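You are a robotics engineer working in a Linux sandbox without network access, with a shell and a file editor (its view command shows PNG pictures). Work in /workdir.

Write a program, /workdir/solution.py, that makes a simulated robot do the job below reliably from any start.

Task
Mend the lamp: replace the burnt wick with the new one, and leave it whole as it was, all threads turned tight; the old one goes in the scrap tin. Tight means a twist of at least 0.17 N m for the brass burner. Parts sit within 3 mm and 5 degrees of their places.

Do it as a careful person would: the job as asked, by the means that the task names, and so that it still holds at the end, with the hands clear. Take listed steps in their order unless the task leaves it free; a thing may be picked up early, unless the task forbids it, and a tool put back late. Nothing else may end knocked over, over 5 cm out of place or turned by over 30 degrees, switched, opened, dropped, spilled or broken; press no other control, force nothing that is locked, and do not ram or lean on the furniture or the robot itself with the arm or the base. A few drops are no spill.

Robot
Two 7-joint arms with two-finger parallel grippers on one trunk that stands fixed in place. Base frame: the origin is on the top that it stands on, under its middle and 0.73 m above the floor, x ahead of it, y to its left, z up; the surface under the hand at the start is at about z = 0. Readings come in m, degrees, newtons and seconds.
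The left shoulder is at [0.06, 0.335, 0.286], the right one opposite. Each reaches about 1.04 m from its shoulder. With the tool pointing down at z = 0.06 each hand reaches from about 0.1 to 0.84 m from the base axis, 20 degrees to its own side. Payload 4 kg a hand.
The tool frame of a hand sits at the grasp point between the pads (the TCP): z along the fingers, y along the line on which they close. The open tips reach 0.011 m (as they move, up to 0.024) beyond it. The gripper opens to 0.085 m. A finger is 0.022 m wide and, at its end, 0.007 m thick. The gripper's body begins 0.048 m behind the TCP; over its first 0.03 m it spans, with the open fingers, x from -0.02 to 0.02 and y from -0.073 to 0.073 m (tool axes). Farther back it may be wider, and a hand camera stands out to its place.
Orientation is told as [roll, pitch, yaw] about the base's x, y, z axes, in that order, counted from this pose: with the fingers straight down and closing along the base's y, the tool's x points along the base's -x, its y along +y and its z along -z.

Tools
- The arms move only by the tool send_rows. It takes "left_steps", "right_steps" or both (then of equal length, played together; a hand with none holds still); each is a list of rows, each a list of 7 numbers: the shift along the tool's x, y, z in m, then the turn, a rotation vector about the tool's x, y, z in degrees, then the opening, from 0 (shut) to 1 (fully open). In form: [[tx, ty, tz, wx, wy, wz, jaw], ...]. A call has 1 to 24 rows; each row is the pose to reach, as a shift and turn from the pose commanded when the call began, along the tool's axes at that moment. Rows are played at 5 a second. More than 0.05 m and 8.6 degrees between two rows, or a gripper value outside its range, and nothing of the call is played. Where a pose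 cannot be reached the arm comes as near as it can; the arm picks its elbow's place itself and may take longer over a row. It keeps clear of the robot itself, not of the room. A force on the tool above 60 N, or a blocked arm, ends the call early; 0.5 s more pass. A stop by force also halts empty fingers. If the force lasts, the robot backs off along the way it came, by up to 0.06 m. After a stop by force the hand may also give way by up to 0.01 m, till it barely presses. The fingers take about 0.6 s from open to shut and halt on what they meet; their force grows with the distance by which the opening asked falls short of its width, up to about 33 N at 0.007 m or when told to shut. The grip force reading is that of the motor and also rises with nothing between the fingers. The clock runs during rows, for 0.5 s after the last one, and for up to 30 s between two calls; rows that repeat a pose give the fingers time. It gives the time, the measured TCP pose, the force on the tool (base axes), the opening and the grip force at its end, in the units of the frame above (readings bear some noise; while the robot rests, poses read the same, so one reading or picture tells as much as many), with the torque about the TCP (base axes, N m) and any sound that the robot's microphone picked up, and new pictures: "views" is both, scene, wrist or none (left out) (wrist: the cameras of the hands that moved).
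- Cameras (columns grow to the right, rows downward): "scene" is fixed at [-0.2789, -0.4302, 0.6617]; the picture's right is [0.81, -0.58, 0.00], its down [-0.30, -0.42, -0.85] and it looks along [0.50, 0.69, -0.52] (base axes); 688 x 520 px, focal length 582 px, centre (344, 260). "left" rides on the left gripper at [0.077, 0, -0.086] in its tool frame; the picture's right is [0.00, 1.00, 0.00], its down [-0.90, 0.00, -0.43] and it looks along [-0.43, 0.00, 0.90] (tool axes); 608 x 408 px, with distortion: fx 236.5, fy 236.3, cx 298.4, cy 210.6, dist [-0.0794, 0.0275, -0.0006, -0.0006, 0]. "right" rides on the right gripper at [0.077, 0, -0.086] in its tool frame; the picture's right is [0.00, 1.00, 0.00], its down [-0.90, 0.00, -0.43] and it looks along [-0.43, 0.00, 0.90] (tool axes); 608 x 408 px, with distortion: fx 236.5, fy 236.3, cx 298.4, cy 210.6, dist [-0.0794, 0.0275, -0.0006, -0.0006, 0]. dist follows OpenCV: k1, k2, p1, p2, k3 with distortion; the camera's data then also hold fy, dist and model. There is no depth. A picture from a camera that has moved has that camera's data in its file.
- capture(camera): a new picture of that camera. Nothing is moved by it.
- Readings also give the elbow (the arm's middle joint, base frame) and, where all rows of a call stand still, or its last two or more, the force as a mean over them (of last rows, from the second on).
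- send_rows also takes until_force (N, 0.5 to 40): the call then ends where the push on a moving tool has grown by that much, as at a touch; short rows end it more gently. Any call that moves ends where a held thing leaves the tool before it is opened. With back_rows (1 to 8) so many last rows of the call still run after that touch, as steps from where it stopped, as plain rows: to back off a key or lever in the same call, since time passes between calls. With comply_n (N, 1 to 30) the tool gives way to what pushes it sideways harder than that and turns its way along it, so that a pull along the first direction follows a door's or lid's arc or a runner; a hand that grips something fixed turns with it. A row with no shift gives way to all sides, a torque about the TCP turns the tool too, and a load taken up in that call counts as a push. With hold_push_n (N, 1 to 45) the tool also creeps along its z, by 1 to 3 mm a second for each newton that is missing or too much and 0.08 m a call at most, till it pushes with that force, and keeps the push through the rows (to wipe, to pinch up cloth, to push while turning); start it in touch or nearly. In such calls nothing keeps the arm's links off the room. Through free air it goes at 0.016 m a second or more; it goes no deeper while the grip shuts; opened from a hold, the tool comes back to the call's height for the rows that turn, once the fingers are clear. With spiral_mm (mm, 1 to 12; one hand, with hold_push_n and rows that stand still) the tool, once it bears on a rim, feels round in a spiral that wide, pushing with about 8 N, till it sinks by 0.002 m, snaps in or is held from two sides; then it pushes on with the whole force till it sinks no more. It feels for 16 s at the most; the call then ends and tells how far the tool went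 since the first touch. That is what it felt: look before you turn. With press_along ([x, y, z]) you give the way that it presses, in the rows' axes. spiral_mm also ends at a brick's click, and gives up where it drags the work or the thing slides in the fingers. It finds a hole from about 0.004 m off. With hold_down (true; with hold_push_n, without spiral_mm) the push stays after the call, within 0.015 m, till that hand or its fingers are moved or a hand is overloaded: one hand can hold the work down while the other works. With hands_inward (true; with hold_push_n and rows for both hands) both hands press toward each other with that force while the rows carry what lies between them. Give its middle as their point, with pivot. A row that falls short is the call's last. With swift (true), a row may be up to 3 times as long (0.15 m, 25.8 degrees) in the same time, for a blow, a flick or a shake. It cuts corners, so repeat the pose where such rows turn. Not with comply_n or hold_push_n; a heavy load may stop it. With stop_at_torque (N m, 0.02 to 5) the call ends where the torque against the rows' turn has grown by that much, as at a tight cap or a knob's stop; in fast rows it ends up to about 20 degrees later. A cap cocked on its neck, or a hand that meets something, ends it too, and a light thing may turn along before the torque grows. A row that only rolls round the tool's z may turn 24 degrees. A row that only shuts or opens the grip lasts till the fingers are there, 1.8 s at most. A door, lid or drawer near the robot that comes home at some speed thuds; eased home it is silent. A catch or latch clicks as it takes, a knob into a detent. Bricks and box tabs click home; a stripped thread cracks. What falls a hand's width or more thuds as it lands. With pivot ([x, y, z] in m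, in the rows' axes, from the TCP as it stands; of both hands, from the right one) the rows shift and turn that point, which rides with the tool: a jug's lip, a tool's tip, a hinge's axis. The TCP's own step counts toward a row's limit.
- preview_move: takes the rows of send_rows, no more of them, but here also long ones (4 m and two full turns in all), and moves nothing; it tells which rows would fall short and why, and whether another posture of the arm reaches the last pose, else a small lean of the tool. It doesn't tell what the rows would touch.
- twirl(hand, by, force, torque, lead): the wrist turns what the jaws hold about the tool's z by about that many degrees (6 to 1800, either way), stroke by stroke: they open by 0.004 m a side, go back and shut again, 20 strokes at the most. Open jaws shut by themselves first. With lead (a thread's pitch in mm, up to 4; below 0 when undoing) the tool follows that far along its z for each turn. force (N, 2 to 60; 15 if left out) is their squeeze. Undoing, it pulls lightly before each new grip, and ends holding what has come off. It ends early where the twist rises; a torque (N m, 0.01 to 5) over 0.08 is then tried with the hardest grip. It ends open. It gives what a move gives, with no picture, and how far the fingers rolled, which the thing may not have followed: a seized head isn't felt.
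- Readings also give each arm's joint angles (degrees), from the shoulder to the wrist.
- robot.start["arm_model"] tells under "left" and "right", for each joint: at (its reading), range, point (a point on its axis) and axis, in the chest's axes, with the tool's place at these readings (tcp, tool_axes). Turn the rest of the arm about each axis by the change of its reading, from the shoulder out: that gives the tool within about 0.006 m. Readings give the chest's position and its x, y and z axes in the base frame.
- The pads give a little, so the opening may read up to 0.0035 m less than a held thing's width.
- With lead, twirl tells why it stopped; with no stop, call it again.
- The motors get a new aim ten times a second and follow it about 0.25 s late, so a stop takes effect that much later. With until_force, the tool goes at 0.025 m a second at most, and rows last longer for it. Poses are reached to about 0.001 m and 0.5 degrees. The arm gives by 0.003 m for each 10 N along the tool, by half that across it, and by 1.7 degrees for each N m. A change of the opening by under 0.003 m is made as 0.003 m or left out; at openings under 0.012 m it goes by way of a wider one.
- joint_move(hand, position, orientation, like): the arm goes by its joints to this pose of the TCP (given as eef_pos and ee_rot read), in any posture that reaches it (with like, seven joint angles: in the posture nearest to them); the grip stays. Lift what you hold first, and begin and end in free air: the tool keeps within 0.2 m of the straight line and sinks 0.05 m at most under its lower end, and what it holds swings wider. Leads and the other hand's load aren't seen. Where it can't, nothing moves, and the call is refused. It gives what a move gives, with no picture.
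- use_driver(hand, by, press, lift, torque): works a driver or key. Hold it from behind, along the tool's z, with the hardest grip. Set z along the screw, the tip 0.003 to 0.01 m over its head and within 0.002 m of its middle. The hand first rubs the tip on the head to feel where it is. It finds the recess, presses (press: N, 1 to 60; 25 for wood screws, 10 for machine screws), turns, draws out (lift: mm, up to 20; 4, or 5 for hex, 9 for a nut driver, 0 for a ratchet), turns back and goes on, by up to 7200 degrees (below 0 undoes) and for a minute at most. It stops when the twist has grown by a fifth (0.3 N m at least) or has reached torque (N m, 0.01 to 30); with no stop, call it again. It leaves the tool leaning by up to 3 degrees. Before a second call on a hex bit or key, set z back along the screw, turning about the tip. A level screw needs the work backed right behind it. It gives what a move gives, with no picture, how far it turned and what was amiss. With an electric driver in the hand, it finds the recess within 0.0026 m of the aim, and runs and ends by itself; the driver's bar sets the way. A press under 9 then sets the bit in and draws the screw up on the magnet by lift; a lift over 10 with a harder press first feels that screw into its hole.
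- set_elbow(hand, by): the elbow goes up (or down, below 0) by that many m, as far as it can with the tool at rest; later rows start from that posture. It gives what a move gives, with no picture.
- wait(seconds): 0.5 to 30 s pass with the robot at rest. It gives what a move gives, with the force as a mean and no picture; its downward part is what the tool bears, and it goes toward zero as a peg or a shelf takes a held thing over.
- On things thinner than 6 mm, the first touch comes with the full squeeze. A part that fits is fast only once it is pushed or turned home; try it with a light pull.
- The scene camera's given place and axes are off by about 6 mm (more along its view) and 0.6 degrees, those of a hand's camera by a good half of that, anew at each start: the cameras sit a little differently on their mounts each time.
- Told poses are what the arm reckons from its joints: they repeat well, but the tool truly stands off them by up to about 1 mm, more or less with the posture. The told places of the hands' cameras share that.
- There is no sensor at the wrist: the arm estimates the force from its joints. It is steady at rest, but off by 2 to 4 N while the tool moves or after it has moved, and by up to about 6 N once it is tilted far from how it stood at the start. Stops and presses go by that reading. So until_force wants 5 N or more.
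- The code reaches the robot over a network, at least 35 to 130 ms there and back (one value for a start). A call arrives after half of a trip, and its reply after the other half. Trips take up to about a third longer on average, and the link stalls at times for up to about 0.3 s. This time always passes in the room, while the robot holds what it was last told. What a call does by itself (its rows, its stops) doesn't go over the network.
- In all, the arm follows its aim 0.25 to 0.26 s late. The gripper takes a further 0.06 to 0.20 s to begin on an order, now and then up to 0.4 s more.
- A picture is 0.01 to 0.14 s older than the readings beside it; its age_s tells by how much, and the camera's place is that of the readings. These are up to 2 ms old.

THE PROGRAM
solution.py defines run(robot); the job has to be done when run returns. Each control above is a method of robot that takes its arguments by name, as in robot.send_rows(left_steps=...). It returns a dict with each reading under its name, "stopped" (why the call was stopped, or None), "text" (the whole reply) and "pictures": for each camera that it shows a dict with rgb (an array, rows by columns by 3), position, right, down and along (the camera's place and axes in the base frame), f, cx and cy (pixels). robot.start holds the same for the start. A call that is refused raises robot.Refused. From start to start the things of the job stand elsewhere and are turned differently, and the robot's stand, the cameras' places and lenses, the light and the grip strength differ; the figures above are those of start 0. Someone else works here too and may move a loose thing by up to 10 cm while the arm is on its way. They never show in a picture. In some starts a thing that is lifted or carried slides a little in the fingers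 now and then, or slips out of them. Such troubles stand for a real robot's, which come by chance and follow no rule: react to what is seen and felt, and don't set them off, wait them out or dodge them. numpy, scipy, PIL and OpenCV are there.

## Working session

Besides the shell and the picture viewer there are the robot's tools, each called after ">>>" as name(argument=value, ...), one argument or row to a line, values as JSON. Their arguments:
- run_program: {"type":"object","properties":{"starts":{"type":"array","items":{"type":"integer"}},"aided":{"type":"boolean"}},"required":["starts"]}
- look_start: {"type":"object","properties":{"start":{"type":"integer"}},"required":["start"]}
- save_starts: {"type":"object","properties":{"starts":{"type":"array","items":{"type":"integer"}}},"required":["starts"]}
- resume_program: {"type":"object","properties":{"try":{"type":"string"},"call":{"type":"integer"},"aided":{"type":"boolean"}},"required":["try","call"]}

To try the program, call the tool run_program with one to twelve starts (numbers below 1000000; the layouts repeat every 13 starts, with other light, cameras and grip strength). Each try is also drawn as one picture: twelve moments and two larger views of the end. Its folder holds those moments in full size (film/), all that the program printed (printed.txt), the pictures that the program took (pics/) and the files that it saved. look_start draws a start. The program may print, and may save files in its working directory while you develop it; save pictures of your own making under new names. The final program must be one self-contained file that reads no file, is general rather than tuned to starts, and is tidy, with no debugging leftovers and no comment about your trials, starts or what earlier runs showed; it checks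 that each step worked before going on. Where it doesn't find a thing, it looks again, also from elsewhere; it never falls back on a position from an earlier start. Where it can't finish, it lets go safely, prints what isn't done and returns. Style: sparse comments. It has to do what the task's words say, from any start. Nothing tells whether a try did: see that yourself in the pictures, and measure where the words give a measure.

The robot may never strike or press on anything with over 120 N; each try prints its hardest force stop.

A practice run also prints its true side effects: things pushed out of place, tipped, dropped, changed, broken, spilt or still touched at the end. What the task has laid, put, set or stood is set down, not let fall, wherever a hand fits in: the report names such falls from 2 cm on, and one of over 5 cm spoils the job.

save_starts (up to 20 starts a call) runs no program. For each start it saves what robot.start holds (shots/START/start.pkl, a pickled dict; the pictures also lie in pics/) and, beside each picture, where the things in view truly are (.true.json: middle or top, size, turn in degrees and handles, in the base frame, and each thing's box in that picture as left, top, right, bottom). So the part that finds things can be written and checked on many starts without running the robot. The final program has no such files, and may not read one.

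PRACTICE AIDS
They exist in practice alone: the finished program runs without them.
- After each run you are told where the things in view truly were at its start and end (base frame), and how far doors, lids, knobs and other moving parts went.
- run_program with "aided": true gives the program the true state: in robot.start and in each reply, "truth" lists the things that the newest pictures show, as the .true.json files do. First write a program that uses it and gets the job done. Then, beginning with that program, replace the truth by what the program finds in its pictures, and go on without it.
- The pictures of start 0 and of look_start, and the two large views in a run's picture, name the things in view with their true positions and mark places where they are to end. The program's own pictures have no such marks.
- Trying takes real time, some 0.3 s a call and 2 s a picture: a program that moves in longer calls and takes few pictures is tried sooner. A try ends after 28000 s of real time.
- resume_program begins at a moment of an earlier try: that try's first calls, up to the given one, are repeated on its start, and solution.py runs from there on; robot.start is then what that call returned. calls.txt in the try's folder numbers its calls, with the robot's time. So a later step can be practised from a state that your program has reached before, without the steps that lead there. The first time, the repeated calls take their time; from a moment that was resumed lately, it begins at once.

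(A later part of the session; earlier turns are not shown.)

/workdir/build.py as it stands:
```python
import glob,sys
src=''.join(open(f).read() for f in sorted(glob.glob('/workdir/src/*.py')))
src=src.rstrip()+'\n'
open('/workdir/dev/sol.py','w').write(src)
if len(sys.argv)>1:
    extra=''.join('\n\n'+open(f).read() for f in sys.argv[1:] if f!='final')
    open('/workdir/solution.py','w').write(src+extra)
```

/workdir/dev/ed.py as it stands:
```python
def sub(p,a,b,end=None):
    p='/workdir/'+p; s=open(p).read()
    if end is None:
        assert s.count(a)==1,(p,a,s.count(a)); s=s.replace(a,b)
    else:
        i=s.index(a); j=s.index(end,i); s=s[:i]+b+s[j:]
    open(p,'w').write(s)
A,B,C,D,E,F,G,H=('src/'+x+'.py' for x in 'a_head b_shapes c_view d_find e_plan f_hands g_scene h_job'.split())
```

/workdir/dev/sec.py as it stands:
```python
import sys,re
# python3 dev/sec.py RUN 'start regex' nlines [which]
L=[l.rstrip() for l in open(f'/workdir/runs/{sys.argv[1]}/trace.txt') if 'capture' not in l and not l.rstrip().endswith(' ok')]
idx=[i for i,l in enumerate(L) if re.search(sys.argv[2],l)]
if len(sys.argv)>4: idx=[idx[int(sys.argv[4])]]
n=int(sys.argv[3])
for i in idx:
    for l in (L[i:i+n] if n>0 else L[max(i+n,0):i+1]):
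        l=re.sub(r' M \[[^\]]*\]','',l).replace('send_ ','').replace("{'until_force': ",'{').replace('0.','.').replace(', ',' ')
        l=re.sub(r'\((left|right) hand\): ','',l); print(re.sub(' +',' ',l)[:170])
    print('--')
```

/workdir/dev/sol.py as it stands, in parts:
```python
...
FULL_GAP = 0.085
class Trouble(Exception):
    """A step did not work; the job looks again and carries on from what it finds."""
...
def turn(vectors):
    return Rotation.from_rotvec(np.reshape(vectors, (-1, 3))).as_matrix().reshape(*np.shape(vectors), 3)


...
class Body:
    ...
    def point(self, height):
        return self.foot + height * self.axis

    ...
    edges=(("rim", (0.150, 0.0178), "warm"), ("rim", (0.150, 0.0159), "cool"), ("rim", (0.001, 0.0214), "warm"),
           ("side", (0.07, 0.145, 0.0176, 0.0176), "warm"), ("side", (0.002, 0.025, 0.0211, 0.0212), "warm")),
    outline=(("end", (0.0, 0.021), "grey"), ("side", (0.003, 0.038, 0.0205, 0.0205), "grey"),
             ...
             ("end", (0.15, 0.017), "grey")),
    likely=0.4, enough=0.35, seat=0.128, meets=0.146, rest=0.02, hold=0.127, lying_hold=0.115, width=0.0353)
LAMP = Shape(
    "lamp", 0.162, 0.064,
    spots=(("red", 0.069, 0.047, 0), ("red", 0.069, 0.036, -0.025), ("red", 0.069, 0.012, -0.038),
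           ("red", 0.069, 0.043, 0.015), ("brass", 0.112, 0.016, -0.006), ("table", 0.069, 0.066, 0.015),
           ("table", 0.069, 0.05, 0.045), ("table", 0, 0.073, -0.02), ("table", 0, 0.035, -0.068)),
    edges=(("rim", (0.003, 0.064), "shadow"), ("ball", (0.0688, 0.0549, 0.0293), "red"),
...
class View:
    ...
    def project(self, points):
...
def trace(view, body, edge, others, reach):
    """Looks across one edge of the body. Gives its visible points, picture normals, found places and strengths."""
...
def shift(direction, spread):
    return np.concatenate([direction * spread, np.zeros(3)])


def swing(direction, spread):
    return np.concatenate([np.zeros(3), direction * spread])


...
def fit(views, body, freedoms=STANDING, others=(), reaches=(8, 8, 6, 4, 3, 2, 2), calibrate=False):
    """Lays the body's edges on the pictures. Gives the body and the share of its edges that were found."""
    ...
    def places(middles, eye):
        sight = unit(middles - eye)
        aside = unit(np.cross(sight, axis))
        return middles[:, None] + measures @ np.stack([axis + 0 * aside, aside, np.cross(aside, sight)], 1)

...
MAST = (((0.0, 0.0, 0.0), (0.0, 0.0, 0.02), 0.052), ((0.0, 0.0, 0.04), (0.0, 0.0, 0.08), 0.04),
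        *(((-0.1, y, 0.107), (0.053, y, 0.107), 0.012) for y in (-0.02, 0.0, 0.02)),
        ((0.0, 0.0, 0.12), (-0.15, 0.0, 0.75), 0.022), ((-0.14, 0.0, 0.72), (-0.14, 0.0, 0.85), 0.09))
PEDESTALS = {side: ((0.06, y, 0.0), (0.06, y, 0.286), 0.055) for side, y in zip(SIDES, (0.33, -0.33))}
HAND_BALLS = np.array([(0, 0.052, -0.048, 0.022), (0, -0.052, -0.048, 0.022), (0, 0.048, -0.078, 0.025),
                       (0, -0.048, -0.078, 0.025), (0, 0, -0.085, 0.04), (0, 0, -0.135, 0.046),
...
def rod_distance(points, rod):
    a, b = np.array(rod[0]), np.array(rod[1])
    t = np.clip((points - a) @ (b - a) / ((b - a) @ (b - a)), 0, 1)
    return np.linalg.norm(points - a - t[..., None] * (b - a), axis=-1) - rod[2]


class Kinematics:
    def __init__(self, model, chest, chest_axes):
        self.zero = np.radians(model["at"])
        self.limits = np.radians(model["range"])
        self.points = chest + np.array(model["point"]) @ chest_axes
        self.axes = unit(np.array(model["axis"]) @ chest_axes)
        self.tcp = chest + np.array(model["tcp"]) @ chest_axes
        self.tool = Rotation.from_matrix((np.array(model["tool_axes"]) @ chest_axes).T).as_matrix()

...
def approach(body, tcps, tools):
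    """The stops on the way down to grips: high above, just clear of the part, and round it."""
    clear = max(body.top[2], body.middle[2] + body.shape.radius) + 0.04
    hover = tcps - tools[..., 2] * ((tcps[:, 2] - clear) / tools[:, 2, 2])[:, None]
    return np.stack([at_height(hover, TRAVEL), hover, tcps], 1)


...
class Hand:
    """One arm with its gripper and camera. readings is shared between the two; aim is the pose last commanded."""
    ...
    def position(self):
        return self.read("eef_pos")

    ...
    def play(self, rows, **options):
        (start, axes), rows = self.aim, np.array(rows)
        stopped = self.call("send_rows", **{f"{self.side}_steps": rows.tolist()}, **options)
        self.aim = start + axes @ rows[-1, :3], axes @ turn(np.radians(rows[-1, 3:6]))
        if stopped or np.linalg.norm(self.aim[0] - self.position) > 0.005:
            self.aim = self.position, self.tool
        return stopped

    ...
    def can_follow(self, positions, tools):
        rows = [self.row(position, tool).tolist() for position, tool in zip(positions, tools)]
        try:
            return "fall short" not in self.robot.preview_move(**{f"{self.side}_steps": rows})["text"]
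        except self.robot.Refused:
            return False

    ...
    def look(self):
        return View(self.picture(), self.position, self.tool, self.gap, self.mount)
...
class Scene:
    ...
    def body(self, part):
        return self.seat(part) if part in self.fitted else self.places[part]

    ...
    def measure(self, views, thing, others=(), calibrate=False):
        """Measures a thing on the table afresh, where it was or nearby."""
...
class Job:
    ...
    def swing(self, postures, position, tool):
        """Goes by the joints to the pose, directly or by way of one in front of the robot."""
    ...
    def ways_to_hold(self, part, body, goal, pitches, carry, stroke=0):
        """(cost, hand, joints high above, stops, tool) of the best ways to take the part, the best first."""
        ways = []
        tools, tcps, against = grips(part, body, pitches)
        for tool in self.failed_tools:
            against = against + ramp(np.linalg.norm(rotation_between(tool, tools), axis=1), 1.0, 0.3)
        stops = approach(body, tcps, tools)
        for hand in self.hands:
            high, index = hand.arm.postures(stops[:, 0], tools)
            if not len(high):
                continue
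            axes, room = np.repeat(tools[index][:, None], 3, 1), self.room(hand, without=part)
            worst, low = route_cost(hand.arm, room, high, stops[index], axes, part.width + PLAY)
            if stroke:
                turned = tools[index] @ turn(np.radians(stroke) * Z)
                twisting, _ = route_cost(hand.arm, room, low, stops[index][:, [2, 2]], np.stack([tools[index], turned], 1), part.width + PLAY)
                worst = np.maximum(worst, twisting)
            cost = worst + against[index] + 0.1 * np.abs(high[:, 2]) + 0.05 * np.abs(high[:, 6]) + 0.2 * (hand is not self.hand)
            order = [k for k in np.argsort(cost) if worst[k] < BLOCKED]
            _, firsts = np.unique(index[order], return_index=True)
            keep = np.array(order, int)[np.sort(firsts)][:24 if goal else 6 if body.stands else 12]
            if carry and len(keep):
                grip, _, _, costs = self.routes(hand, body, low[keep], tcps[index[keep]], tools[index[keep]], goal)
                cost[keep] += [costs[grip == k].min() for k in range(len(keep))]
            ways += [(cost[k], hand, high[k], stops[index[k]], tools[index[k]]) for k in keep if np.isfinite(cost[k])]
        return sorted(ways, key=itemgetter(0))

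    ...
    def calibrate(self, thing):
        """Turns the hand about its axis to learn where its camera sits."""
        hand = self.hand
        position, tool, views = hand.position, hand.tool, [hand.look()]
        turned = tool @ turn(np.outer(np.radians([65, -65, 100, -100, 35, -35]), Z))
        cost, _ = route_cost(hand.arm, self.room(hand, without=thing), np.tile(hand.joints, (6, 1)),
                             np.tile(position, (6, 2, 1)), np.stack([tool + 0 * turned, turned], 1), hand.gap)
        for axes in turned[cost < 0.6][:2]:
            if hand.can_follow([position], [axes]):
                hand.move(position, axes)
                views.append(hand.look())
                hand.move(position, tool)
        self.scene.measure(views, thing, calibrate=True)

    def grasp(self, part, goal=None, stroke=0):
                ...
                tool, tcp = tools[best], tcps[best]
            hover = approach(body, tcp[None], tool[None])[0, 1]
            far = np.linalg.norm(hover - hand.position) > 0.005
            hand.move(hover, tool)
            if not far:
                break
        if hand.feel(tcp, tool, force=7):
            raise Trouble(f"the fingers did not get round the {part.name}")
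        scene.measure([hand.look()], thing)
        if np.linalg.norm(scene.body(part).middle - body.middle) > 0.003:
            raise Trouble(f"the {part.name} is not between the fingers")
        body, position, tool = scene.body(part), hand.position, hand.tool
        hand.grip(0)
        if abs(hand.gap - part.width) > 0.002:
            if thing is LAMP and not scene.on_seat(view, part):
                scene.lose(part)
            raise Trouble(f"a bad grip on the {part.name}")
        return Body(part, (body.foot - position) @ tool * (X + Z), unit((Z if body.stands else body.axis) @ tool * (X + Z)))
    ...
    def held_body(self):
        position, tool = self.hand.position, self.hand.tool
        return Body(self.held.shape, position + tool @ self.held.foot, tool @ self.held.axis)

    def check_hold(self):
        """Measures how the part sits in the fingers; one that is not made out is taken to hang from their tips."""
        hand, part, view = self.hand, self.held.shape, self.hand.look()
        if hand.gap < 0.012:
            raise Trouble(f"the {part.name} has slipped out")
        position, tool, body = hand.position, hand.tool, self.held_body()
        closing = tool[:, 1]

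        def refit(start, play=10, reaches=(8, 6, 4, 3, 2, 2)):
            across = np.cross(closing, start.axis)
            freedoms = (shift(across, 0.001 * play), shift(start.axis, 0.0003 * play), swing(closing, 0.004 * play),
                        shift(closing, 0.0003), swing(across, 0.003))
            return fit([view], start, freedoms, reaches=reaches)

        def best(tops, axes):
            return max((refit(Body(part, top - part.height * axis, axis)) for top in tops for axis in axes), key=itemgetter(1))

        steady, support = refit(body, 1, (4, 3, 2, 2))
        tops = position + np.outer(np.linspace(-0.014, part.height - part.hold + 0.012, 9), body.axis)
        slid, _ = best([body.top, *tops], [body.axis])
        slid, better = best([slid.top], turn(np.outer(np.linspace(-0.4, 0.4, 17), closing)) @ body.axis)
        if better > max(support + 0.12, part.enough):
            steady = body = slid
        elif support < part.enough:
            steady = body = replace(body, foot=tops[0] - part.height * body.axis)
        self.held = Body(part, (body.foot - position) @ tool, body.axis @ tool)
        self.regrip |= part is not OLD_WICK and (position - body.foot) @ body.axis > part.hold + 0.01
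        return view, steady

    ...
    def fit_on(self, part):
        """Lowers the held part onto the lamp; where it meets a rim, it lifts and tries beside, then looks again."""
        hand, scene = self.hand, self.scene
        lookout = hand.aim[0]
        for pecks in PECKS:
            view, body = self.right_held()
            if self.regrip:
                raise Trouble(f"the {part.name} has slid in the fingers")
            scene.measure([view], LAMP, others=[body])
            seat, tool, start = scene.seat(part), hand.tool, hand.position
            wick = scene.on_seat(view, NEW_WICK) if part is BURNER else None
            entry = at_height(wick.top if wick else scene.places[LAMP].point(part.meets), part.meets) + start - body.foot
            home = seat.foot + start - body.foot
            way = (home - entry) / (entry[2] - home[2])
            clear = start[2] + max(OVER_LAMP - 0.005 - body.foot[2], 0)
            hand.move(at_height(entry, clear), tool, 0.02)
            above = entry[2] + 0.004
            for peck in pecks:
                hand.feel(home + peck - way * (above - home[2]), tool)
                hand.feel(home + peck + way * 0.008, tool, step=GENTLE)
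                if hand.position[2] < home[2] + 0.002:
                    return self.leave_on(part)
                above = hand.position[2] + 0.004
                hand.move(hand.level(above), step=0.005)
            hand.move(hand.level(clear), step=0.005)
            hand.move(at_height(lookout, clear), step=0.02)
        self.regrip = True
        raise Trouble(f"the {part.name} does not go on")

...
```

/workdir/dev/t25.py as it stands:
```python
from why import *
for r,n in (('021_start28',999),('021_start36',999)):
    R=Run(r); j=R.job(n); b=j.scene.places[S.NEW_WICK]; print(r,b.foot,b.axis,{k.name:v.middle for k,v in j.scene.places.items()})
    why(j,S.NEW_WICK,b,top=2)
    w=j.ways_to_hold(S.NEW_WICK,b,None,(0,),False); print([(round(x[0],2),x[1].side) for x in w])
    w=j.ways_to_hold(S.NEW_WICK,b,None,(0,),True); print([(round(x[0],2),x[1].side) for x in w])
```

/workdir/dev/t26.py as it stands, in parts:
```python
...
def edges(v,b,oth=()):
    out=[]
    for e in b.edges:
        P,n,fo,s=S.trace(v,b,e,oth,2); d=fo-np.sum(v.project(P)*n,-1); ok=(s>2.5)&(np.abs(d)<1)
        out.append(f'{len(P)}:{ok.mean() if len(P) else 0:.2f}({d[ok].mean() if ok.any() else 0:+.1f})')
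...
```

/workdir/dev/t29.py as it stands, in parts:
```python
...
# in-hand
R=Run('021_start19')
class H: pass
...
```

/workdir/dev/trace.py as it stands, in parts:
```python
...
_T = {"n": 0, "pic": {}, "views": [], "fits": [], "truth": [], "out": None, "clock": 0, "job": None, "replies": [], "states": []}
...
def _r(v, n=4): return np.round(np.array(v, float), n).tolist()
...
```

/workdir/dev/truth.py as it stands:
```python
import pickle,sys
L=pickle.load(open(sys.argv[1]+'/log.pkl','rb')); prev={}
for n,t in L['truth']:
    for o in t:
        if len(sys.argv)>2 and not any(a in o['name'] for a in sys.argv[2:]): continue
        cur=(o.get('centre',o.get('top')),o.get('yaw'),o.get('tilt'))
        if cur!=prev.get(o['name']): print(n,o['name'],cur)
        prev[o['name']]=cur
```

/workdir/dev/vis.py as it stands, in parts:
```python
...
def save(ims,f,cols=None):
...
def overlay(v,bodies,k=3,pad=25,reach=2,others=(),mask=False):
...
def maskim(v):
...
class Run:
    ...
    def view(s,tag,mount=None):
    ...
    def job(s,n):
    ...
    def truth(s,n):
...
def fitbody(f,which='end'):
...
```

```bash
cd /workdir && cat > dev/t30.py <<'E'
from t26 import *
import glob
obs={}
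for r in sorted(glob.glob('runs/02[01]_*')):
    if r.endswith(('start19','start26','start31')): continue
    R=Run(r); last=None
    for f in R.fits:
        if len(f['tags'])>1 or f['name']!='chimney' or f['support']<.4 or f['tags'][0]==last or f['end'][1][2]<.99: continue
        last=f['tags'][0]; b=fitbody(f); v=R.view(last,f['offset']); v.d=None
        sit='held' if f['held'] else 'seat' if b.foot[2]>.1 else 'table'
        if sit=='table' and v.tool_position[2]<.15: sit='around'
        if len(obs.setdefault(sit,[]))<40: obs[sit].append((v,b))
cands=[("rim",(0.001,r),s) for r in (.0214,.0205) for s in ('warm','grey')]+[("rim",(0.001,.0195),'cool')]+[("side",(.07,.145,r,r),s) for r in (.0176,.017,.0165) for s in ('warm','grey','any')]+[("side",(.002,.035,r,r),s) for r in (.0211,.0205) for s in ('warm','grey','any')]+[("rim",(.04,.0205),'grey'),("rim",(.055,.0159),'grey'),("rim",(.055,.0159),'cool')]
for e in cands:
    row=[]
    for k in sorted(obs):
        n=o=0;dd=0
        for v,b in obs[k]:
            P,nn,fo,s=S.trace(v,b,e,(),2); d=fo-np.sum(v.project(P)*nn,-1); ok=(s>2.5)&(np.abs(d)<1); n+=len(P); o+=ok.sum(); dd+=d[ok].sum()
        row.append(f'{k} {n/len(obs[k]):.0f}:{o/max(n,1):.2f}({dd/max(o,1):+.1f})')
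    print(e,*row)
E
python3 dev/t30.py
```

```text
('rim', (0.001, 0.0214), 'warm') around 48:0.18(+0.0) held 48:0.60(-0.0) seat 48:0.38(+0.1) table 48:0.10(-0.2)
('rim', (0.001, 0.0214), 'grey') around 48:0.04(-0.1) held 48:0.15(+0.1) seat 48:0.12(+0.2) table 48:0.06(+0.0)
('rim', (0.001, 0.0205), 'warm') around 48:0.23(-0.2) held 48:0.39(+0.4) seat 48:0.29(+0.2) table 48:0.25(-0.4)
('rim', (0.001, 0.0205), 'grey') around 48:0.07(-0.1) held 48:0.08(+0.4) seat 48:0.10(-0.1) table 48:0.09(-0.2)
('rim', (0.001, 0.0195), 'cool') around 48:0.05(+0.0) held 48:0.49(-0.3) seat 48:0.38(+0.0) table 48:0.07(+0.1)
('side', (0.07, 0.145, 0.0176, 0.0176), 'warm') around 24:0.09(+0.5) held 9:0.26(+0.2) seat 24:0.29(+0.2) table 24:0.15(+0.2)
('side', (0.07, 0.145, 0.0176, 0.0176), 'grey') around 24:0.45(+0.4) held 9:0.58(+0.5) seat 24:0.29(+0.3) table 24:0.45(+0.5)
('side', (0.07, 0.145, 0.0176, 0.0176), 'any') around 24:0.84(+0.1) held 9:0.79(-0.1) seat 24:0.72(+0.1) table 24:0.77(+0.0)
('side', (0.07, 0.145, 0.017, 0.017), 'warm') around 24:0.28(-0.5) held 10:0.09(+0.6) seat 24:0.24(+0.3) table 24:0.14(+0.0)
('side', (0.07, 0.145, 0.017, 0.017), 'grey') around 24:0.09(-0.0) held 10:0.06(+0.7) seat 24:0.13(+0.1) table 24:0.10(+0.0)
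('side', (0.07, 0.145, 0.017, 0.017), 'any') around 24:0.52(+0.1) held 10:0.65(+0.3) seat 24:0.56(+0.3) table 24:0.67(+0.3)
('side', (0.07, 0.145, 0.0165, 0.0165), 'warm') around 24:0.43(+0.0) held 10:0.14(-0.6) seat 24:0.15(+0.2) table 24:0.10(+0.1)
('side', (0.07, 0.145, 0.0165, 0.0165), 'grey') around 24:0.10(-0.2) held 10:0.02(-0.3) seat 24:0.09(+0.4) table 24:0.07(+0.4)
('side', (0.07, 0.145, 0.0165, 0.0165), 'any') around 24:0.46(+0.1) held 10:0.40(+0.0) seat 24:0.36(+0.1) table 24:0.33(+0.2)
('side', (0.002, 0.035, 0.0211, 0.0211), 'warm') around 24:0.63(-0.3) held 24:0.66(-0.3) seat 24:0.24(-0.2) table 24:0.54(-0.3)
('side', (0.002, 0.035, 0.0211, 0.0211), 'grey') around 24:0.36(-0.6) held 24:0.33(-0.4) seat 24:0.00(+0.0) table 24:0.46(-0.5)
('side', (0.002, 0.035, 0.0211, 0.0211), 'any') around 24:0.75(+0.0) held 24:0.65(-0.2) seat 24:0.85(-0.0) table 24:0.60(+0.0)
('side', (0.002, 0.035, 0.0205, 0.0205), 'warm') around 24:0.75(+0.1) held 24:0.81(+0.1) seat 24:0.31(-0.0) table 24:0.69(+0.0)
('side', (0.002, 0.035, 0.0205, 0.0205), 'grey') around 24:0.63(-0.2) held 24:0.53(-0.2) seat 24:0.00(+0.0) table 24:0.64(-0.1)
('side', (0.002, 0.035, 0.0205, 0.0205), 'any') around 24:0.62(+0.2) held 24:0.72(+0.1) seat 24:0.79(+0.2) table 24:0.54(+0.2)
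('rim', (0.04, 0.0205), 'grey') around 48:0.27(-0.0) held 48:0.32(-0.0) seat 48:0.14(-0.3) table 48:0.35(+0.1)
('rim', (0.055, 0.0159), 'grey') around 48:0.05(+0.7) held 48:0.12(-0.0) seat 48:0.35(+0.0) table 48:0.02(+0.8)
('rim', (0.055, 0.0159), 'cool') around 48:0.15(+0.5) held 48:0.19(+0.3) seat 48:0.33(+0.0) table 48:0.36(+0.2)
```

```bash
cd /workdir && python3 - <<'E'
import sys; sys.path.insert(0,'/workdir/dev')
from ed import *
sub(B,'("side", (0.07, 0.145, 0.0176, 0.0176), "warm"), ("side", (0.002, 0.025, 0.0211, 0.0212), "warm"))','("side", (0.07, 0.145, 0.0176, 0.0176), "any"), ("side", (0.002, 0.035, 0.0206, 0.0206), "warm"))')
sub(B,'likely=0.4, enough=0.35,','likely=0.4, enough=0.4,')
E
python3 build.py; python3 dev/t29.py | tail -8; cat > dev/t31.py <<'E'
from t26 import *
import glob
class H: pass
acc={}
for r in sorted(glob.glob('runs/02[01]_*')):
    if r.endswith(('021_start19','start26','start31')): continue
    R=Run(r); last=None; j=R.job(0)
    for f in R.fits:
        if not f['held'] or f['tags'][0]==last: continue
        last=f['tags'][0]; b=fitbody(f,'start'); v=R.view(last,f['offset'])
        h=H(); h.position,h.tool,h.gap=v.tool_position,v.tool_axes,.035; h.look=lambda:v; j.hand=h; j.regrip=False
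        j.held=h0=S.Body(b.shape,(b.foot-h.position)@h.tool,b.axis@h.tool)
        _,c=j.check_hold(); ch=np.linalg.norm(j.held.foot-h0.foot)
        e=fitbody(f); acc.setdefault(b.shape.name,[]).append((c.foot-e.foot)@h.tool*1000)
        if ch>1e-6 or j.regrip: print(r,last,b.shape.name,f"sup {f['support']:.2f}",(c.foot-b.foot)*1000,np.degrees(np.arccos(c.axis[2])).round(1),j.regrip,edges(v,c))
for k,a in acc.items(): print(k,len(a),np.mean(a,0).round(2),np.std(a,0).round(2))
E
python3 dev/t31.py; python3 dev/sec.py 021_start21 'not to be seen' -9;  python3 dev/sec.py 021_start33 'not to be seen' -6
```

```text
56 [ 0.0191 -0.1497  0.2617] 0.2 False [([0.019, -0.15, 0.261], 0)] 31:1.00(-0.2) 34:0.82(-0.2) 48:0.46(-0.0) 9:0.67(-0.1) 24:0.92(+0.4) 0.6s
61 [ 0.1504 -0.1803  0.1091] 0.3 False [([0.15, -0.18, 0.109], 0)] 30:1.00(-0.4) 34:0.97(-0.3) 48:0.65(-0.1) 9:0.22(-0.5) 24:0.92(-0.1) 0.6s
319 [ 0.149  -0.1803  0.0754] 0.3 True [([0.15, -0.181, 0.075], 0)] 28:0.96(+0.0) 34:1.00(+0.1) 48:0.33(+0.1) 18:1.00(-0.1) 24:0.08(+0.9) 0.6s
324 [ 0.0599 -0.1505  0.2264] 0.1 True [([0.06, -0.151, 0.226], 1)] 28:1.00(+0.1) 33:1.00(-0.1) 48:0.44(-0.2) 18:1.00(-0.0) 24:0.08(-1.0) 0.6s
340 [ 0.0767 -0.15    0.229 ] 15.0 True [([0.077, -0.15, 0.229], 15)] 30:1.00(-0.2) 34:0.97(-0.0) 48:0.19(+0.2) 20:1.00(+0.1) 24:0.12(+0.1) 0.6s
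362 [ 0.0772 -0.1504  0.2292] 14.9 True [([0.078, -0.15, 0.229], 15)] 30:1.00(-0.2) 34:1.00(-0.0) 48:0.19(+0.2) 20:0.95(-0.0) 24:0.25(-0.1) 0.6s
398 [ 0.1497 -0.075   0.0788] 12.5 True [([0.15, -0.075, 0.079], 12)] 28:1.00(-0.1) 33:1.00(-0.0) 48:0.31(-0.1) 18:1.00(+0.1) 24:0.62(+0.2) 0.6s
405 [ 0.1501 -0.0739  0.1128] 12.1 True [([0.151, -0.074, 0.112], 12)] 28:1.00(-0.1) 33:1.00(-0.0) 48:0.29(-0.0) 18:1.00(-0.3) 24:0.42(-0.0) 0.6s
 [186] 308s r n24 {10} [.1105 -.0028 .1696] [.0 27.1 -14.9] F [-.3 .8 .0] gap .0409
 [187] 313s r n21 {10} [.1103 -.0029 .0855] [.0 27.1 -14.9] F [-.6 1.5 -.4] gap .0409
 fit ['188_right'] new wick@[.0824 .0077 -.0] ax[.0 .0 1.0] moved [-3.4 4.1 -.0] sup .87
 [189] 314s r n1 [.1073 .001 .0858] [.0 27.0 -14.8] F [.0 .5 -.6] gap .0409
 fit ['190_right'] new wick@[.0826 .0077 -.0] ax[-.0 -.0 1.0] moved [.2 -.0 -.0] sup .85
 [191] 314s r n1 [.1074 .001 .0859] [.1 27.0 -14.8] F [-.1 .4 -.6] gap .0409
 [192] 318s r n15 {7} [.0831 .0076 .0363] [.0 27.1 -14.8] F [-1.2 1.4 -.1] gap .0409
 fit ['193_right'] new wick@[.0814 .0083 -.0] ax[-.0 .0 1.0] moved [-1.2 .7 -.0] sup .03
 find 1 new wick@[.0951 .1321 .0] ax[.0 .0 1.0] score .19 near
!! Trouble the new wick is not to be seen
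--
> calibrate new wick t=409
 [231] 411s l n5 [.1089 .0071 .0858] [16.1 21.9 38.1] F [-.8 .7 .6] gap .0409
 [233] 412s l n5 [.1083 .0071 .0858] [.0 26.8 .1] F [-1.6 .6 1.4] gap .0409
 fit ['229_left' '232_left'] new wick@[.0837 .0084 .0] ax[-.0 -.001 1.0] moved [1.1 1.7 .0] sup .85 mount [1.6 3.3 3.5 -.5 -.2 .1]
 fit ['234_left'] new wick@[.0836 .0084 .0] ax[-.0 -.0 1.0] moved [-.1 .0 .0] sup .85
 [235] 413s l n1 [.109 .0083 .086] [-.1 26.8 .0] F [-1.2 1.9 .8] gap .0409
 [236] 417s l n15 {7} [.0834 .0088 .0358] [.0 26.9 .1] F [-.5 1.4 .0] gap .0409
 fit ['237_left'] new wick@[.0826 .0083 .0] ax[.0 .0 1.0] moved [-1.1 -.2 .0] sup .00
 find 1 new wick@[.093 .1329 .0] ax[.0 .0 1.0] score .11 near
!! Trouble the new wick is not to be seen
--
 [336] 560s r n5 [.2691 -.0167 .1894] [.2 -.1 -119.8] F [-2.9 1.3 1.1] gap .0537
 fit ['337_right'] chimney@[.2698 -.0164 .0] ax[-.0 .0 1.0] moved [.2 -.1 .0] sup .54
 [338] 560s r n1 [.269 -.0164 .1901] [.2 .1 -119.8] F [-2.2 .9 1.4] gap .0537
 [339] 564s r n16 {7} [.2699 -.0165 .1268] [.2 .0 -119.8] F [-3.3 .4 -.7] gap .0537
 fit ['340_right'] chimney@[.27 -.0164 .0001] ax[-.0 .0 1.0] moved [.2 -.0 .1] sup .41
 find 1 chimney@[.2826 .0061 .0] ax[.0 .0 1.0] score .09 near
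!! Trouble the chimney is not to be seen
--Traceback (most recent call last):
  File "/workdir/dev/t31.py", line 7, in <module>
    R=Run(r); last=None; j=R.job(0)
                           ~~~~~^^^
  File "/workdir/dev/vis.py", line 100, in job
    st=[x for x in s.L['states'] if x['n']<=n][-1]; B=lambda b:b and (S.Body(S.TIN,b[1]+[-.06,0,.013],S.X) if b[0]=='tin' and b[2][2]>.9 else S.Body(SH[b[0]],b[1],b[2]))
       ~~~~~~~~~~~~~~~~~~~~~~~~~~~~~~~~~~~~~~~^^^^
IndexError: list index out of range
```

```bash
cd /workdir && sed -i 's/j=R.job(0)/j=R.job(50)/' dev/t31.py; python3 dev/t31.py; python3 - <<'E'
import sys; sys.path.insert(0,'dev')
from vis import *
R=Run('021_start21'); ims=[]
for n in (190,193,237):
    v=R.view(n); ims.append(maskim(v))
save(ims,'tmp/a.png',3)
E
python3 dev/truth.py runs/021_start21 "new wick"
```

```text
runs/020_start14 264_left burner sup 0.16 [-0.3634 -0.5054 -3.1239] 0.4 False 48:0.69(+0.1) 48:0.92(+0.1) 24:0.46(-0.2) 24:0.75(+0.1) 21:0.71(-0.4) 15:0.53(+0.2)
runs/020_start16 217_right new wick sup 0.60 [  1.0404 -12.733    2.8036] 15.2 False 25:0.40(-0.2) 40:0.88(+0.0) 0:0.00(+0.0) 0:0.00(+0.0) 15:1.00(+0.1)
runs/020_start17 234_left burner sup 0.34 [ 0.7555  0.2267 -3.9435] 0.9 False 48:0.44(+0.6) 48:1.00(+0.1) 23:0.48(+0.1) 24:0.79(+0.4) 20:0.65(-0.5) 15:0.87(-0.2)
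runs/020_start19 054_right chimney sup 0.33 [ 0.5141  0.5632 -6.5959] 0.3 False 30:0.37(-0.2) 37:0.49(-0.1) 48:0.67(-0.1) 12:0.75(-0.1) 24:1.00(+0.3)
runs/020_start19 059_right chimney sup 0.31 [ 0.3853  0.4059 -7.5983] 0.3 False 30:0.37(+0.3) 37:0.65(+0.0) 48:0.77(-0.1) 12:0.92(-0.0) 24:0.75(-0.2)
runs/020_start20 143_right burner sup 0.21 [ 0.7386  0.1694 -7.7361] 1.3 False 48:0.98(-0.1) 48:1.00(+0.2) 26:0.54(-0.0) 24:0.75(+0.1) 21:0.86(-0.0) 17:0.47(+0.0)
runs/020_start20 145_right burner sup 0.66 [2.6335 1.4902 1.7264] 1.9 False 48:0.85(-0.0) 48:1.00(+0.2) 28:0.61(-0.1) 24:0.79(-0.0) 21:0.76(-0.2) 17:0.35(+0.1)
runs/021_start28 176_left old wick sup 0.11 [-0.7426  2.1364 -9.4138] 2.2 False 26:0.58(+0.0) 43:1.00(-0.2) 0:0.00(+0.0) 13:0.46(+0.5) 33:0.76(-0.2)
runs/021_start28 181_left old wick sup 0.07 [ 0.8222  1.1712 -7.7645] 0.9 False 25:0.56(+0.0) 39:0.97(-0.3) 0:0.00(+0.0) 13:1.00(+0.2) 34:0.62(-0.1)
runs/021_start33 207_left old wick sup 0.68 [ 0.2706 -0.0879  0.7858] 0.4 False 27:0.56(+0.1) 43:1.00(-0.2) 0:0.00(+0.0) 12:0.92(+0.7) 17:0.88(+0.1)
chimney 70 [ 0.1  -0.    0.19] [0.44 0.04 1.11]
burner 70 [0.04 0.   0.19] [0.38 0.03 1.1 ]
old wick 42 [0.1  0.01 0.38] [0.51 0.03 1.82]
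new wick 32 [-0.29 -0.   -0.25] [1.59 0.01 1.41]
11 new wick ([0.084, 0.009, 0.023], 12.0, 0)
287 new wick ([0.177, -0.016, 0.21], 12.0, 0)
292 new wick ([0.102, 0.198, 0.21], 12.0, 0)
299 new wick ([0.142, 0.189, 0.143], 11.0, 0)
378 new wick ([0.142, 0.189, 0.143], 10.0, 0)
```

View /workdir/tmp/a.png

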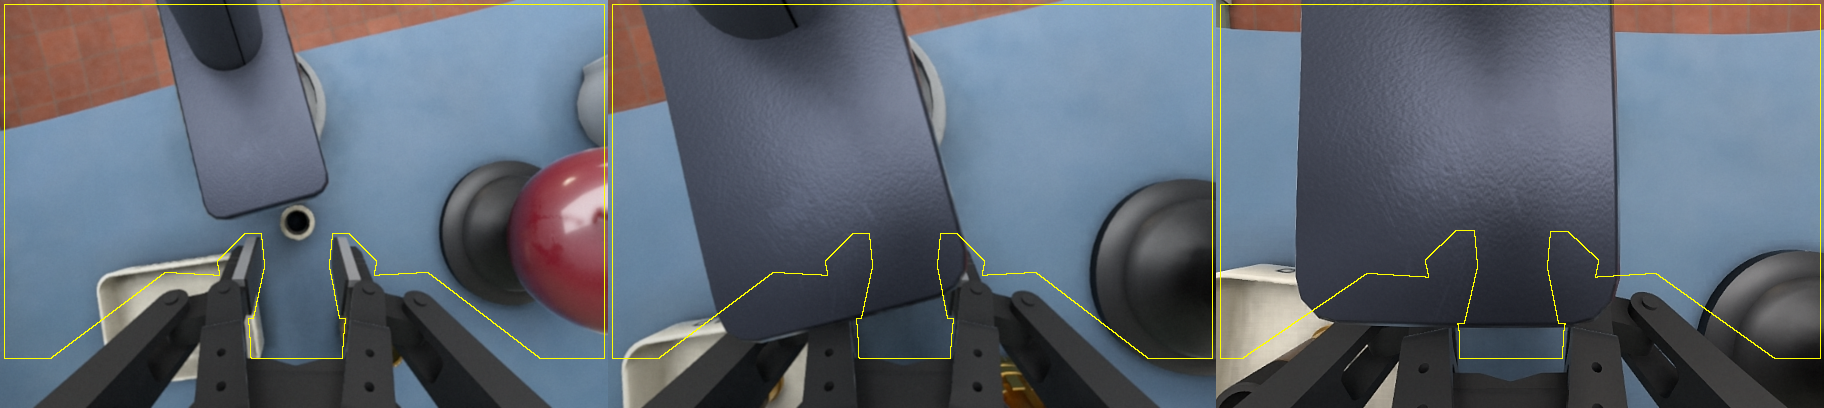

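```bash
cd /workdir && cat > dev/t32.py <<'E'
from t26 import *
class H: pass
ims=[]
NM={'chimney':'glass chimney','burner':'brass burner','old wick':'burnt wick','new wick':'new wick'}
for r,tag in (('020_start14','264_left'),('020_start16','217_right'),('020_start17','234_left'),('020_start19','054_right'),('020_start19','059_right'),('020_start20','143_right'),('020_start20','145_right'),('021_start28','176_left'),('021_start28','181_left')):
    R=Run(r); j=R.job(50); f=[f for f in R.fits if f['held'] and f['tags'][0]==tag][0]
    b=fitbody(f,'start'); v=R.view(tag,f['offset'])
    h=H(); h.position,h.tool,h.gap=v.tool_position,v.tool_axes,.035; h.look=lambda:v; j.hand=h; j.regrip=False
    j.held=h0=S.Body(b.shape,(b.foot-h.position)@h.tool,b.axis@h.tool)
    _,c=j.check_hold(); o=R.truth(int(tag[:3]))[NM[b.shape.name]]
    print(r,tag,b.middle,c.middle,np.degrees(np.arccos(c.axis[2])).round(1),o.get('centre'),o.get('tilt'))
    ims.append(overlay(v,[c],k=3,pad=10)[:520,:330])
save(ims,'tmp/a.png',5)
E
python3 dev/t32.py
```

```text
020_start14 264_left [0.2638 0.2943 0.2103] [0.2635 0.2937 0.2072] 0.4 [0.264, 0.294, 0.207] 0
020_start16 217_right [0.1762 0.1717 0.2084] [0.1767 0.1651 0.2104] 15.2 [0.177, 0.171, 0.209] 0
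020_start17 234_left [ 0.1347 -0.2251  0.0836] [ 0.1351 -0.225   0.0797] 0.9 [0.135, -0.225, 0.08] 0
020_start19 054_right [ 0.0195 -0.1497  0.2619] [ 0.0199 -0.1493  0.2553] 0.3 [0.019, -0.15, 0.254] 0
020_start19 059_right [ 0.1501 -0.1203  0.1346] [ 0.1504 -0.1201  0.127 ] 0.3 [0.15, -0.12, 0.127] 0
020_start20 143_right [ 0.3148 -0.1349  0.0827] [ 0.3151 -0.135   0.075 ] 1.3 [0.315, -0.135, 0.075] 0
020_start20 145_right [ 0.3132 -0.1362  0.0734] [ 0.3152 -0.135   0.0751] 1.9 [0.315, -0.135, 0.075] 1
021_start28 176_left [0.1301 0.14   0.2104] [0.1296 0.1411 0.2009] 2.2 [0.13, 0.139, 0.202] 0
021_start28 181_left [ 0.1138 -0.2363  0.0826] [ 0.1148 -0.2348  0.0748] 0.9 [0.114, -0.236, 0.074] 0
```

View /workdir/tmp/a.png

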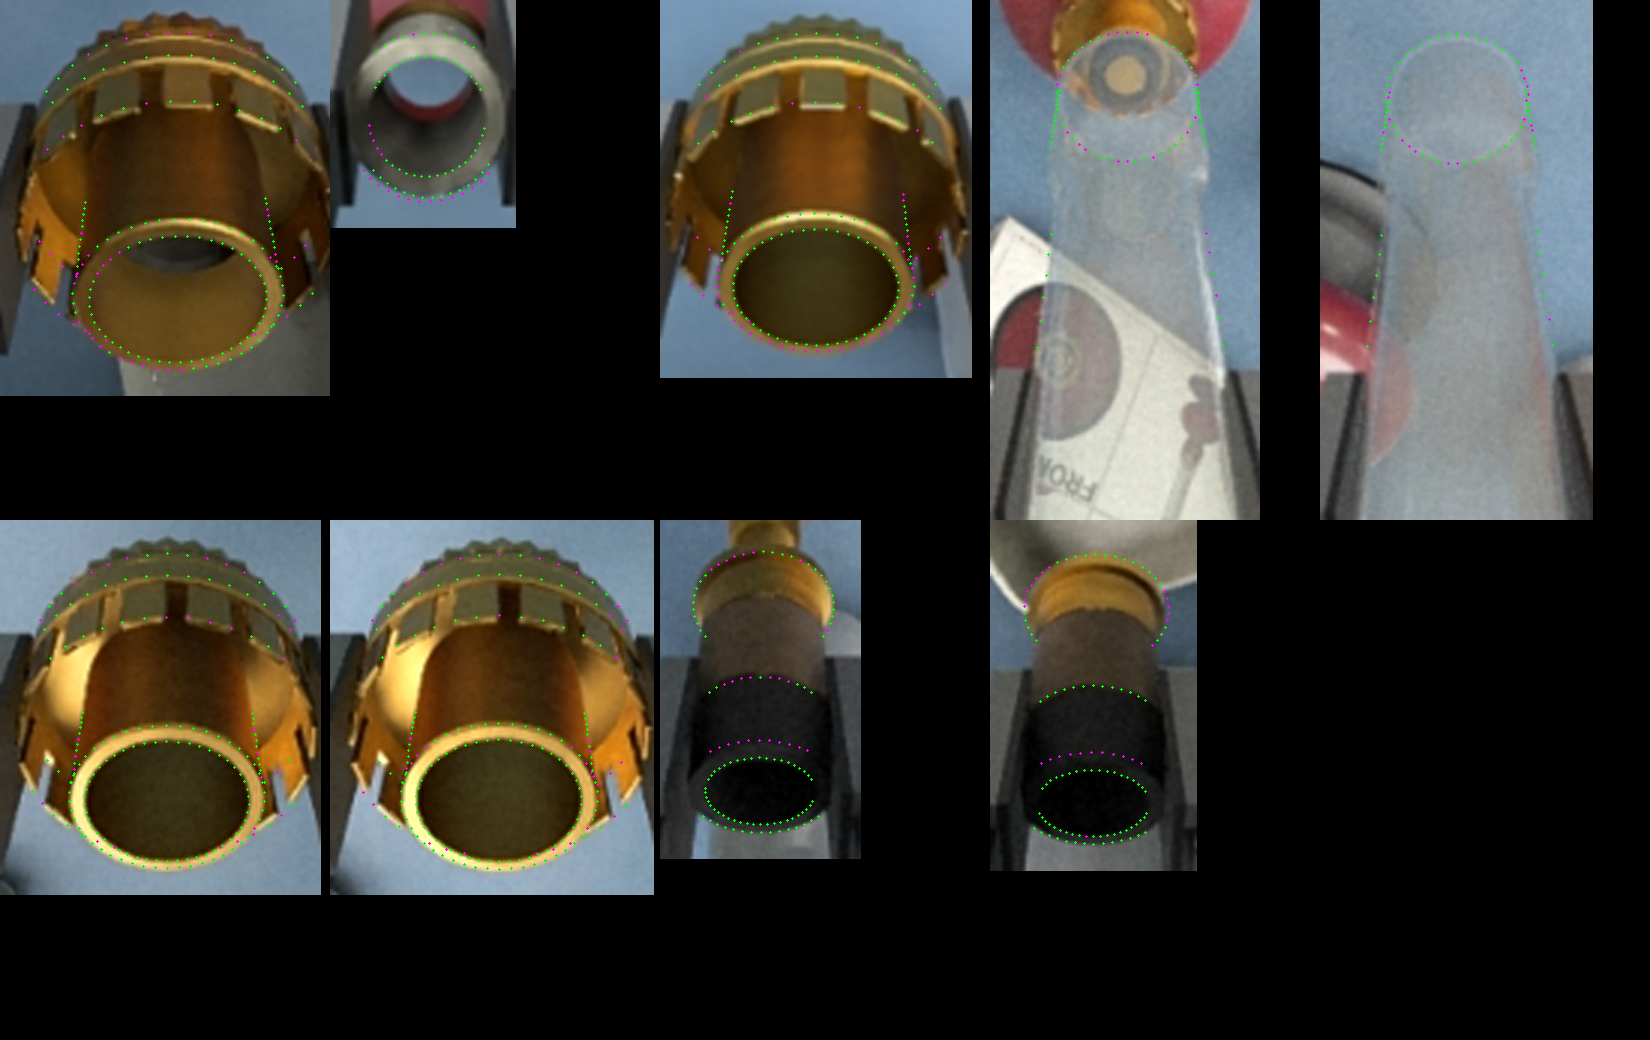

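```bash
cd /workdir && cat > tmp/e4.py <<'E'
import sys; sys.path.insert(0,'/workdir/dev')
from ed import *
sub(H,'        def refit(','''        def best(tops, axes, aside, along, tilt):
            across = np.cross(closing, body.axis)
            freedoms = (shift(across, aside), shift(body.axis, along), swing(closing, tilt), shift(closing, 0.0003), swing(across, 0.003))
            reaches = (4, 3, 2, 2) if along < 0.001 else (8, 6, 4, 3, 2, 2)
            return max((fit([view], Body(part, top - part.height * axis, axis), freedoms, (), reaches)
                        for top in tops for axis in axes), key=itemgetter(1))

        steady, support = best([body.top], [body.axis], 0.001, 0.0003, 0.004)
        slides = np.linspace(-0.014, part.height - part.hold + 0.012, 9) - (body.top - position) @ body.axis
        tops = body.top + np.outer([*slides, 0], body.axis)
        slid, share = best(tops, [body.axis], 0.0005, 0.004, 0.004)
        if max(support, share) < 0.55:
            loose, _ = best(tops, [body.axis], 0.01, 0.004, 0.04)
            swung, better = best([loose.top], turn(np.outer(np.linspace(-0.4, 0.4, 17), closing)) @ body.axis, 0.01, 0.004, 0.04)
            slid, share = (swung, better) if better > share + 0.1 else (slid, share)
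        if share > max(support + 0.12, part.enough):
            steady = body = slid
        elif support < part.enough:
            steady = body = replace(body, foot=body.foot + slides[0] * body.axis)
''','        self.held = Body(part, (body.foot - position)')
sub(H,'if hand.position[2] < home[2] + 0.002:','if hand.position[2] < home[2] + 0.003:')
sub(E,'class Kinematics:','''def in_sight(point, tcps, tools):
    """Whether the robot's mast leaves a hand's camera a view of the point."""
    line = np.linspace(tcps + tools @ CAMERA, point + 0 * tcps, 20)
    return np.min([rod_distance(line, rod) for rod in MAST], (0, 1)) > 0.005


class Kinematics:''')
sub(E,'HAND_BALLS = ','CAMERA = np.array([0.077, 0.0, -0.086])\nHAND_BALLS = ')
sub(H,'''        stops = approach(body, tcps, tools)
        for hand''','''        stops = approach(body, tcps, tools)
        against = against + 1.0 * ~in_sight(body.top, stops[:, 1], tools) + 0.2 * ~in_sight(body.top, tcps, tools)
        for hand''')
sub(H,'''        scene.measure([hand.look()], thing)
        if np.linalg.norm(scene.body(part).middle - body.middle) > 0.003:''','''        if body.stands and in_sight(body.top, tcp, tool):
            scene.measure([hand.look()], thing)
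        if np.linalg.norm(scene.body(part).middle - body.middle) > 0.003:''')
sub(H,'            if hand.can_follow([position], [axes]):','            if in_sight(self.scene.places[thing].top, position, axes) and hand.can_follow([position], [axes]):')
E
python3 tmp/e4.py; python3 build.py; python3 dev/t32.py; python3 dev/t29.py | tail -8; python3 dev/t31.py | tail -16; python3 dev/t25.py | grep "^\["
```

```text
020_start14 264_left [0.2638 0.2943 0.2103] [0.2636 0.2941 0.2068] 0.3 [0.264, 0.294, 0.207] 0
020_start16 217_right [0.1762 0.1717 0.2084] [0.1763 0.1708 0.2084] 0.2 [0.177, 0.171, 0.209] 0
020_start17 234_left [ 0.1347 -0.2251  0.0836] [ 0.1347 -0.2251  0.0796] 0.1 [0.135, -0.225, 0.08] 0
020_start19 054_right [ 0.0195 -0.1497  0.2619] [ 0.0196 -0.1496  0.2552] 0.2 [0.019, -0.15, 0.254] 0
020_start19 059_right [ 0.1501 -0.1203  0.1346] [ 0.1502 -0.1203  0.1269] 0.3 [0.15, -0.12, 0.127] 0
020_start20 143_right [ 0.3148 -0.1349  0.0827] [ 0.3148 -0.1352  0.075 ] 0.2 [0.315, -0.135, 0.075] 0
020_start20 145_right [ 0.3132 -0.1362  0.0734] [ 0.3133 -0.136   0.0735] 0.1 [0.315, -0.135, 0.075] 1
021_start28 176_left [0.1301 0.14   0.2104] [0.13   0.1399 0.2013] 0.4 [0.13, 0.139, 0.202] 0
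021_start28 181_left [ 0.1138 -0.2363  0.0826] [ 0.114  -0.2363  0.0736] 0.0 [0.114, -0.236, 0.074] 0
56 [ 0.0191 -0.1497  0.2617] 0.2 False [([0.019, -0.15, 0.261], 0)] 31:1.00(-0.2) 34:0.82(-0.2) 48:0.46(-0.0) 9:0.67(-0.1) 24:0.92(+0.4) 0.2s
61 [ 0.1504 -0.1803  0.1091] 0.3 False [([0.15, -0.18, 0.109], 0)] 30:1.00(-0.4) 34:0.97(-0.3) 48:0.65(-0.1) 9:0.22(-0.5) 24:0.92(-0.1) 0.2s
319 [ 0.15   -0.1803  0.0747] 0.1 True [([0.15, -0.181, 0.075], 0)] 28:0.96(+0.2) 34:1.00(+0.2) 48:0.33(+0.3) 18:1.00(+0.2) 24:0.00(+0.0) 0.2s
324 [ 0.0606 -0.1504  0.2257] 0.1 True [([0.06, -0.151, 0.226], 1)] 28:1.00(+0.3) 34:1.00(+0.1) 48:0.35(+0.1) 18:1.00(+0.2) 24:0.17(-0.9) 0.2s
340 [ 0.0918 -0.15    0.2301] 25.5 True [([0.077, -0.15, 0.229], 15)] 30:1.00(-0.2) 35:0.94(+0.1) 48:0.10(+0.4) 24:0.88(-0.2) 0:0.00(+0.0) 0.8s
362 [ 0.0922 -0.1504  0.2306] 25.5 True [([0.078, -0.15, 0.229], 15)] 30:0.90(-0.2) 35:0.94(+0.0) 48:0.12(+0.4) 24:0.83(-0.3) 0:0.00(+0.0) 0.8s
398 [ 0.15   -0.075   0.0787] 12.6 True [([0.15, -0.075, 0.079], 12)] 28:1.00(-0.0) 33:1.00(+0.0) 48:0.33(-0.3) 19:1.00(+0.2) 24:0.58(+0.3) 0.8s
405 [ 0.1499 -0.0738  0.1127] 11.9 True [([0.151, -0.074, 0.112], 12)] 28:1.00(-0.0) 33:1.00(+0.0) 48:0.31(+0.2) 18:1.00(-0.3) 24:0.33(-0.3) 0.8s
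runs/020_start14 264_left burner sup 0.16 [-0.2353 -0.1673 -3.5434] 0.3 False 48:0.67(+0.3) 48:0.92(+0.3) 24:0.54(-0.1) 24:0.71(+0.1) 21:0.76(-0.1) 15:0.47(+0.5)
runs/020_start17 234_left burner sup 0.34 [-0.0159  0.0253 -4.0573] 0.1 False 48:0.46(+0.3) 48:1.00(+0.0) 25:0.44(+0.1) 24:0.75(+0.5) 20:0.65(-0.3) 15:0.80(+0.2)
runs/020_start19 054_right chimney sup 0.33 [ 0.1038  0.1578 -6.6869] 0.2 False 30:0.40(-0.2) 38:0.50(-0.1) 48:0.69(-0.0) 12:0.67(-0.1) 24:0.96(+0.4)
runs/020_start19 059_right chimney sup 0.31 [ 0.087   0.0948 -7.68  ] 0.3 False 30:0.33(+0.2) 38:0.66(-0.0) 48:0.81(-0.1) 12:0.92(+0.0) 24:0.79(-0.1)
runs/020_start20 143_right burner sup 0.21 [-0.0351 -0.2514 -7.727 ] 0.2 False 48:0.73(-0.1) 48:1.00(-0.1) 28:0.57(-0.1) 24:0.71(+0.2) 21:0.81(+0.1) 17:0.47(+0.5)
runs/021_start28 176_left old wick sup 0.11 [-0.1032 -0.0556 -9.0481] 0.4 False 26:0.58(+0.3) 42:0.95(+0.1) 0:0.00(+0.0) 13:0.46(+0.5) 34:0.47(-0.1)
runs/021_start28 181_left old wick sup 0.07 [ 0.1718  0.0601 -8.9657] 0.0 False 26:0.62(+0.3) 42:0.93(+0.1) 0:0.00(+0.0) 13:0.38(+0.6) 34:0.68(+0.0)
runs/021_start33 207_left old wick sup 0.68 [-0.0216  0.0583  0.6614] 0.1 False 27:0.56(+0.1) 43:1.00(-0.2) 0:0.00(+0.0) 12:0.92(+0.7) 17:0.88(+0.3)
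chimney 70 [ 0.09 -0.    0.19] [0.36 0.04 1.15]
burner 70 [-0.03  0.    0.22] [0.23 0.02 1.1 ]
old wick 42 [0.12 0.   0.4 ] [0.48 0.02 1.86]
new wick 32 [-0. -0.  0.] [0. 0. 0.]
[(np.float64(0.35), 'left'), (np.float64(1.12), 'left'), (np.float64(1.54), 'right')]
[(np.float64(5.15), 'left'), (np.float64(6.98), 'right')]
[(np.float64(0.4), 'left'), (np.float64(0.57), 'right'), (np.float64(0.66), 'left'), (np.float64(0.74), 'left'), (np.float64(0.97), 'right'), (np.float64(1.04), 'left')]
[(np.float64(3.84), 'left'), (np.float64(4.99), 'left'), (np.float64(5.14), 'right'), (np.float64(5.62), 'left'), (np.float64(7.59), 'right')]
```

```bash
cd /workdir && python3 - <<'E'
import sys; sys.path.insert(0,'/workdir/dev')
from ed import *
sub(H,'''                        for top in tops for axis in axes), key=itemgetter(1))''','''                        for top in tops for axis in axes), key=lambda found: found[1] + 0.5 * found[0].axis @ body.axis)''')
E
cat > dev/drop.py <<'E'
# ---- dev test: let a carried part go now and then, to practise the recovery
_drop = {"rng": None, "left": 3, "at": None}
_place0, _move0 = Job.place, Hand.move
def _dplace(self, goal):
    if _drop["rng"] is None: _drop["rng"] = np.random.default_rng(int(abs(self.scene.places[LAMP].foot[0]) * 1e7))
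    rng = _drop["rng"]
    _drop["at"] = rng.integers(2, 6) if _drop["left"] and self.held_body().stands and rng.random() < 0.45 else None
    try: _place0(self, goal)
    finally: _drop["at"] = None
def _dmove(self, position, tool=None, step=0.04):
    if _drop["at"] is not None:
        _drop["at"] -= 1
        if _drop["at"] <= 0:
            _drop["at"] = None; _drop["left"] -= 1
            row = self.row(position, self.aim[1] if tool is None else tool); count = int(max(np.linalg.norm(row[:3]) / step, np.linalg.norm(row[3:6]) / 8)) + 1
            k = _drop["rng"].integers(1, count + 1); body = _T["job"].held_body()
            self.play([np.append(row[:6] * min(i, count) / count, 0 if i < k else (body.shape.width + .006) / FULL_GAP) for i in range(1, k + 3)])
            print("test drop of the", body.shape.name, "from", _r(_T["job"].held_body().foot, 3))
            self.robot.wait(seconds=1); _T["n"] += 0
            raise Trouble("dropped for the test")
    _move0(self, position, tool, step)
Job.place, Hand.move = _dplace, _dmove
E
python3 build.py dev/trace.py dev/drop.py; python3 dev/t29.py | tail -4; python3 dev/reg.py 021_start21 021_start22 2>&1 | tail; python3 -m pyflakes dev/sol.py 2>&1 | head
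```

```text
340 [ 0.0918 -0.15    0.2301] 25.5 True [([0.077, -0.15, 0.229], 15)] 30:1.00(-0.2) 35:0.94(+0.1) 48:0.10(+0.4) 24:0.88(-0.2) 0:0.00(+0.0) 0.6s
362 [ 0.0922 -0.1504  0.2306] 25.5 True [([0.078, -0.15, 0.229], 15)] 30:0.90(-0.2) 35:0.94(+0.0) 48:0.12(+0.4) 24:0.83(-0.3) 0:0.00(+0.0) 0.6s
398 [ 0.15   -0.075   0.0787] 12.6 True [([0.15, -0.075, 0.079], 12)] 28:1.00(-0.0) 33:1.00(+0.0) 48:0.33(-0.3) 19:1.00(+0.2) 24:0.58(+0.3) 0.7s
405 [ 0.1499 -0.0738  0.1127] 11.9 True [([0.151, -0.074, 0.112], 12)] 28:1.00(-0.0) 33:1.00(+0.0) 48:0.31(+0.2) 18:1.00(-0.3) 24:0.33(-0.3) 0.7s
start21  6s | lamp 1.02 5mm | tin 1.03 5mm | new wick 0.58 6mm | fit 0.98 1.2mm 0deg near 0.97 7mm
start22  6s | lamp 1.03 7mm | tin 1.04 3mm | new wick 0.82 1mm | fit 1.00 1.5mm 1deg near 1.01 5mm
python3.13: No module named pyflakes
```

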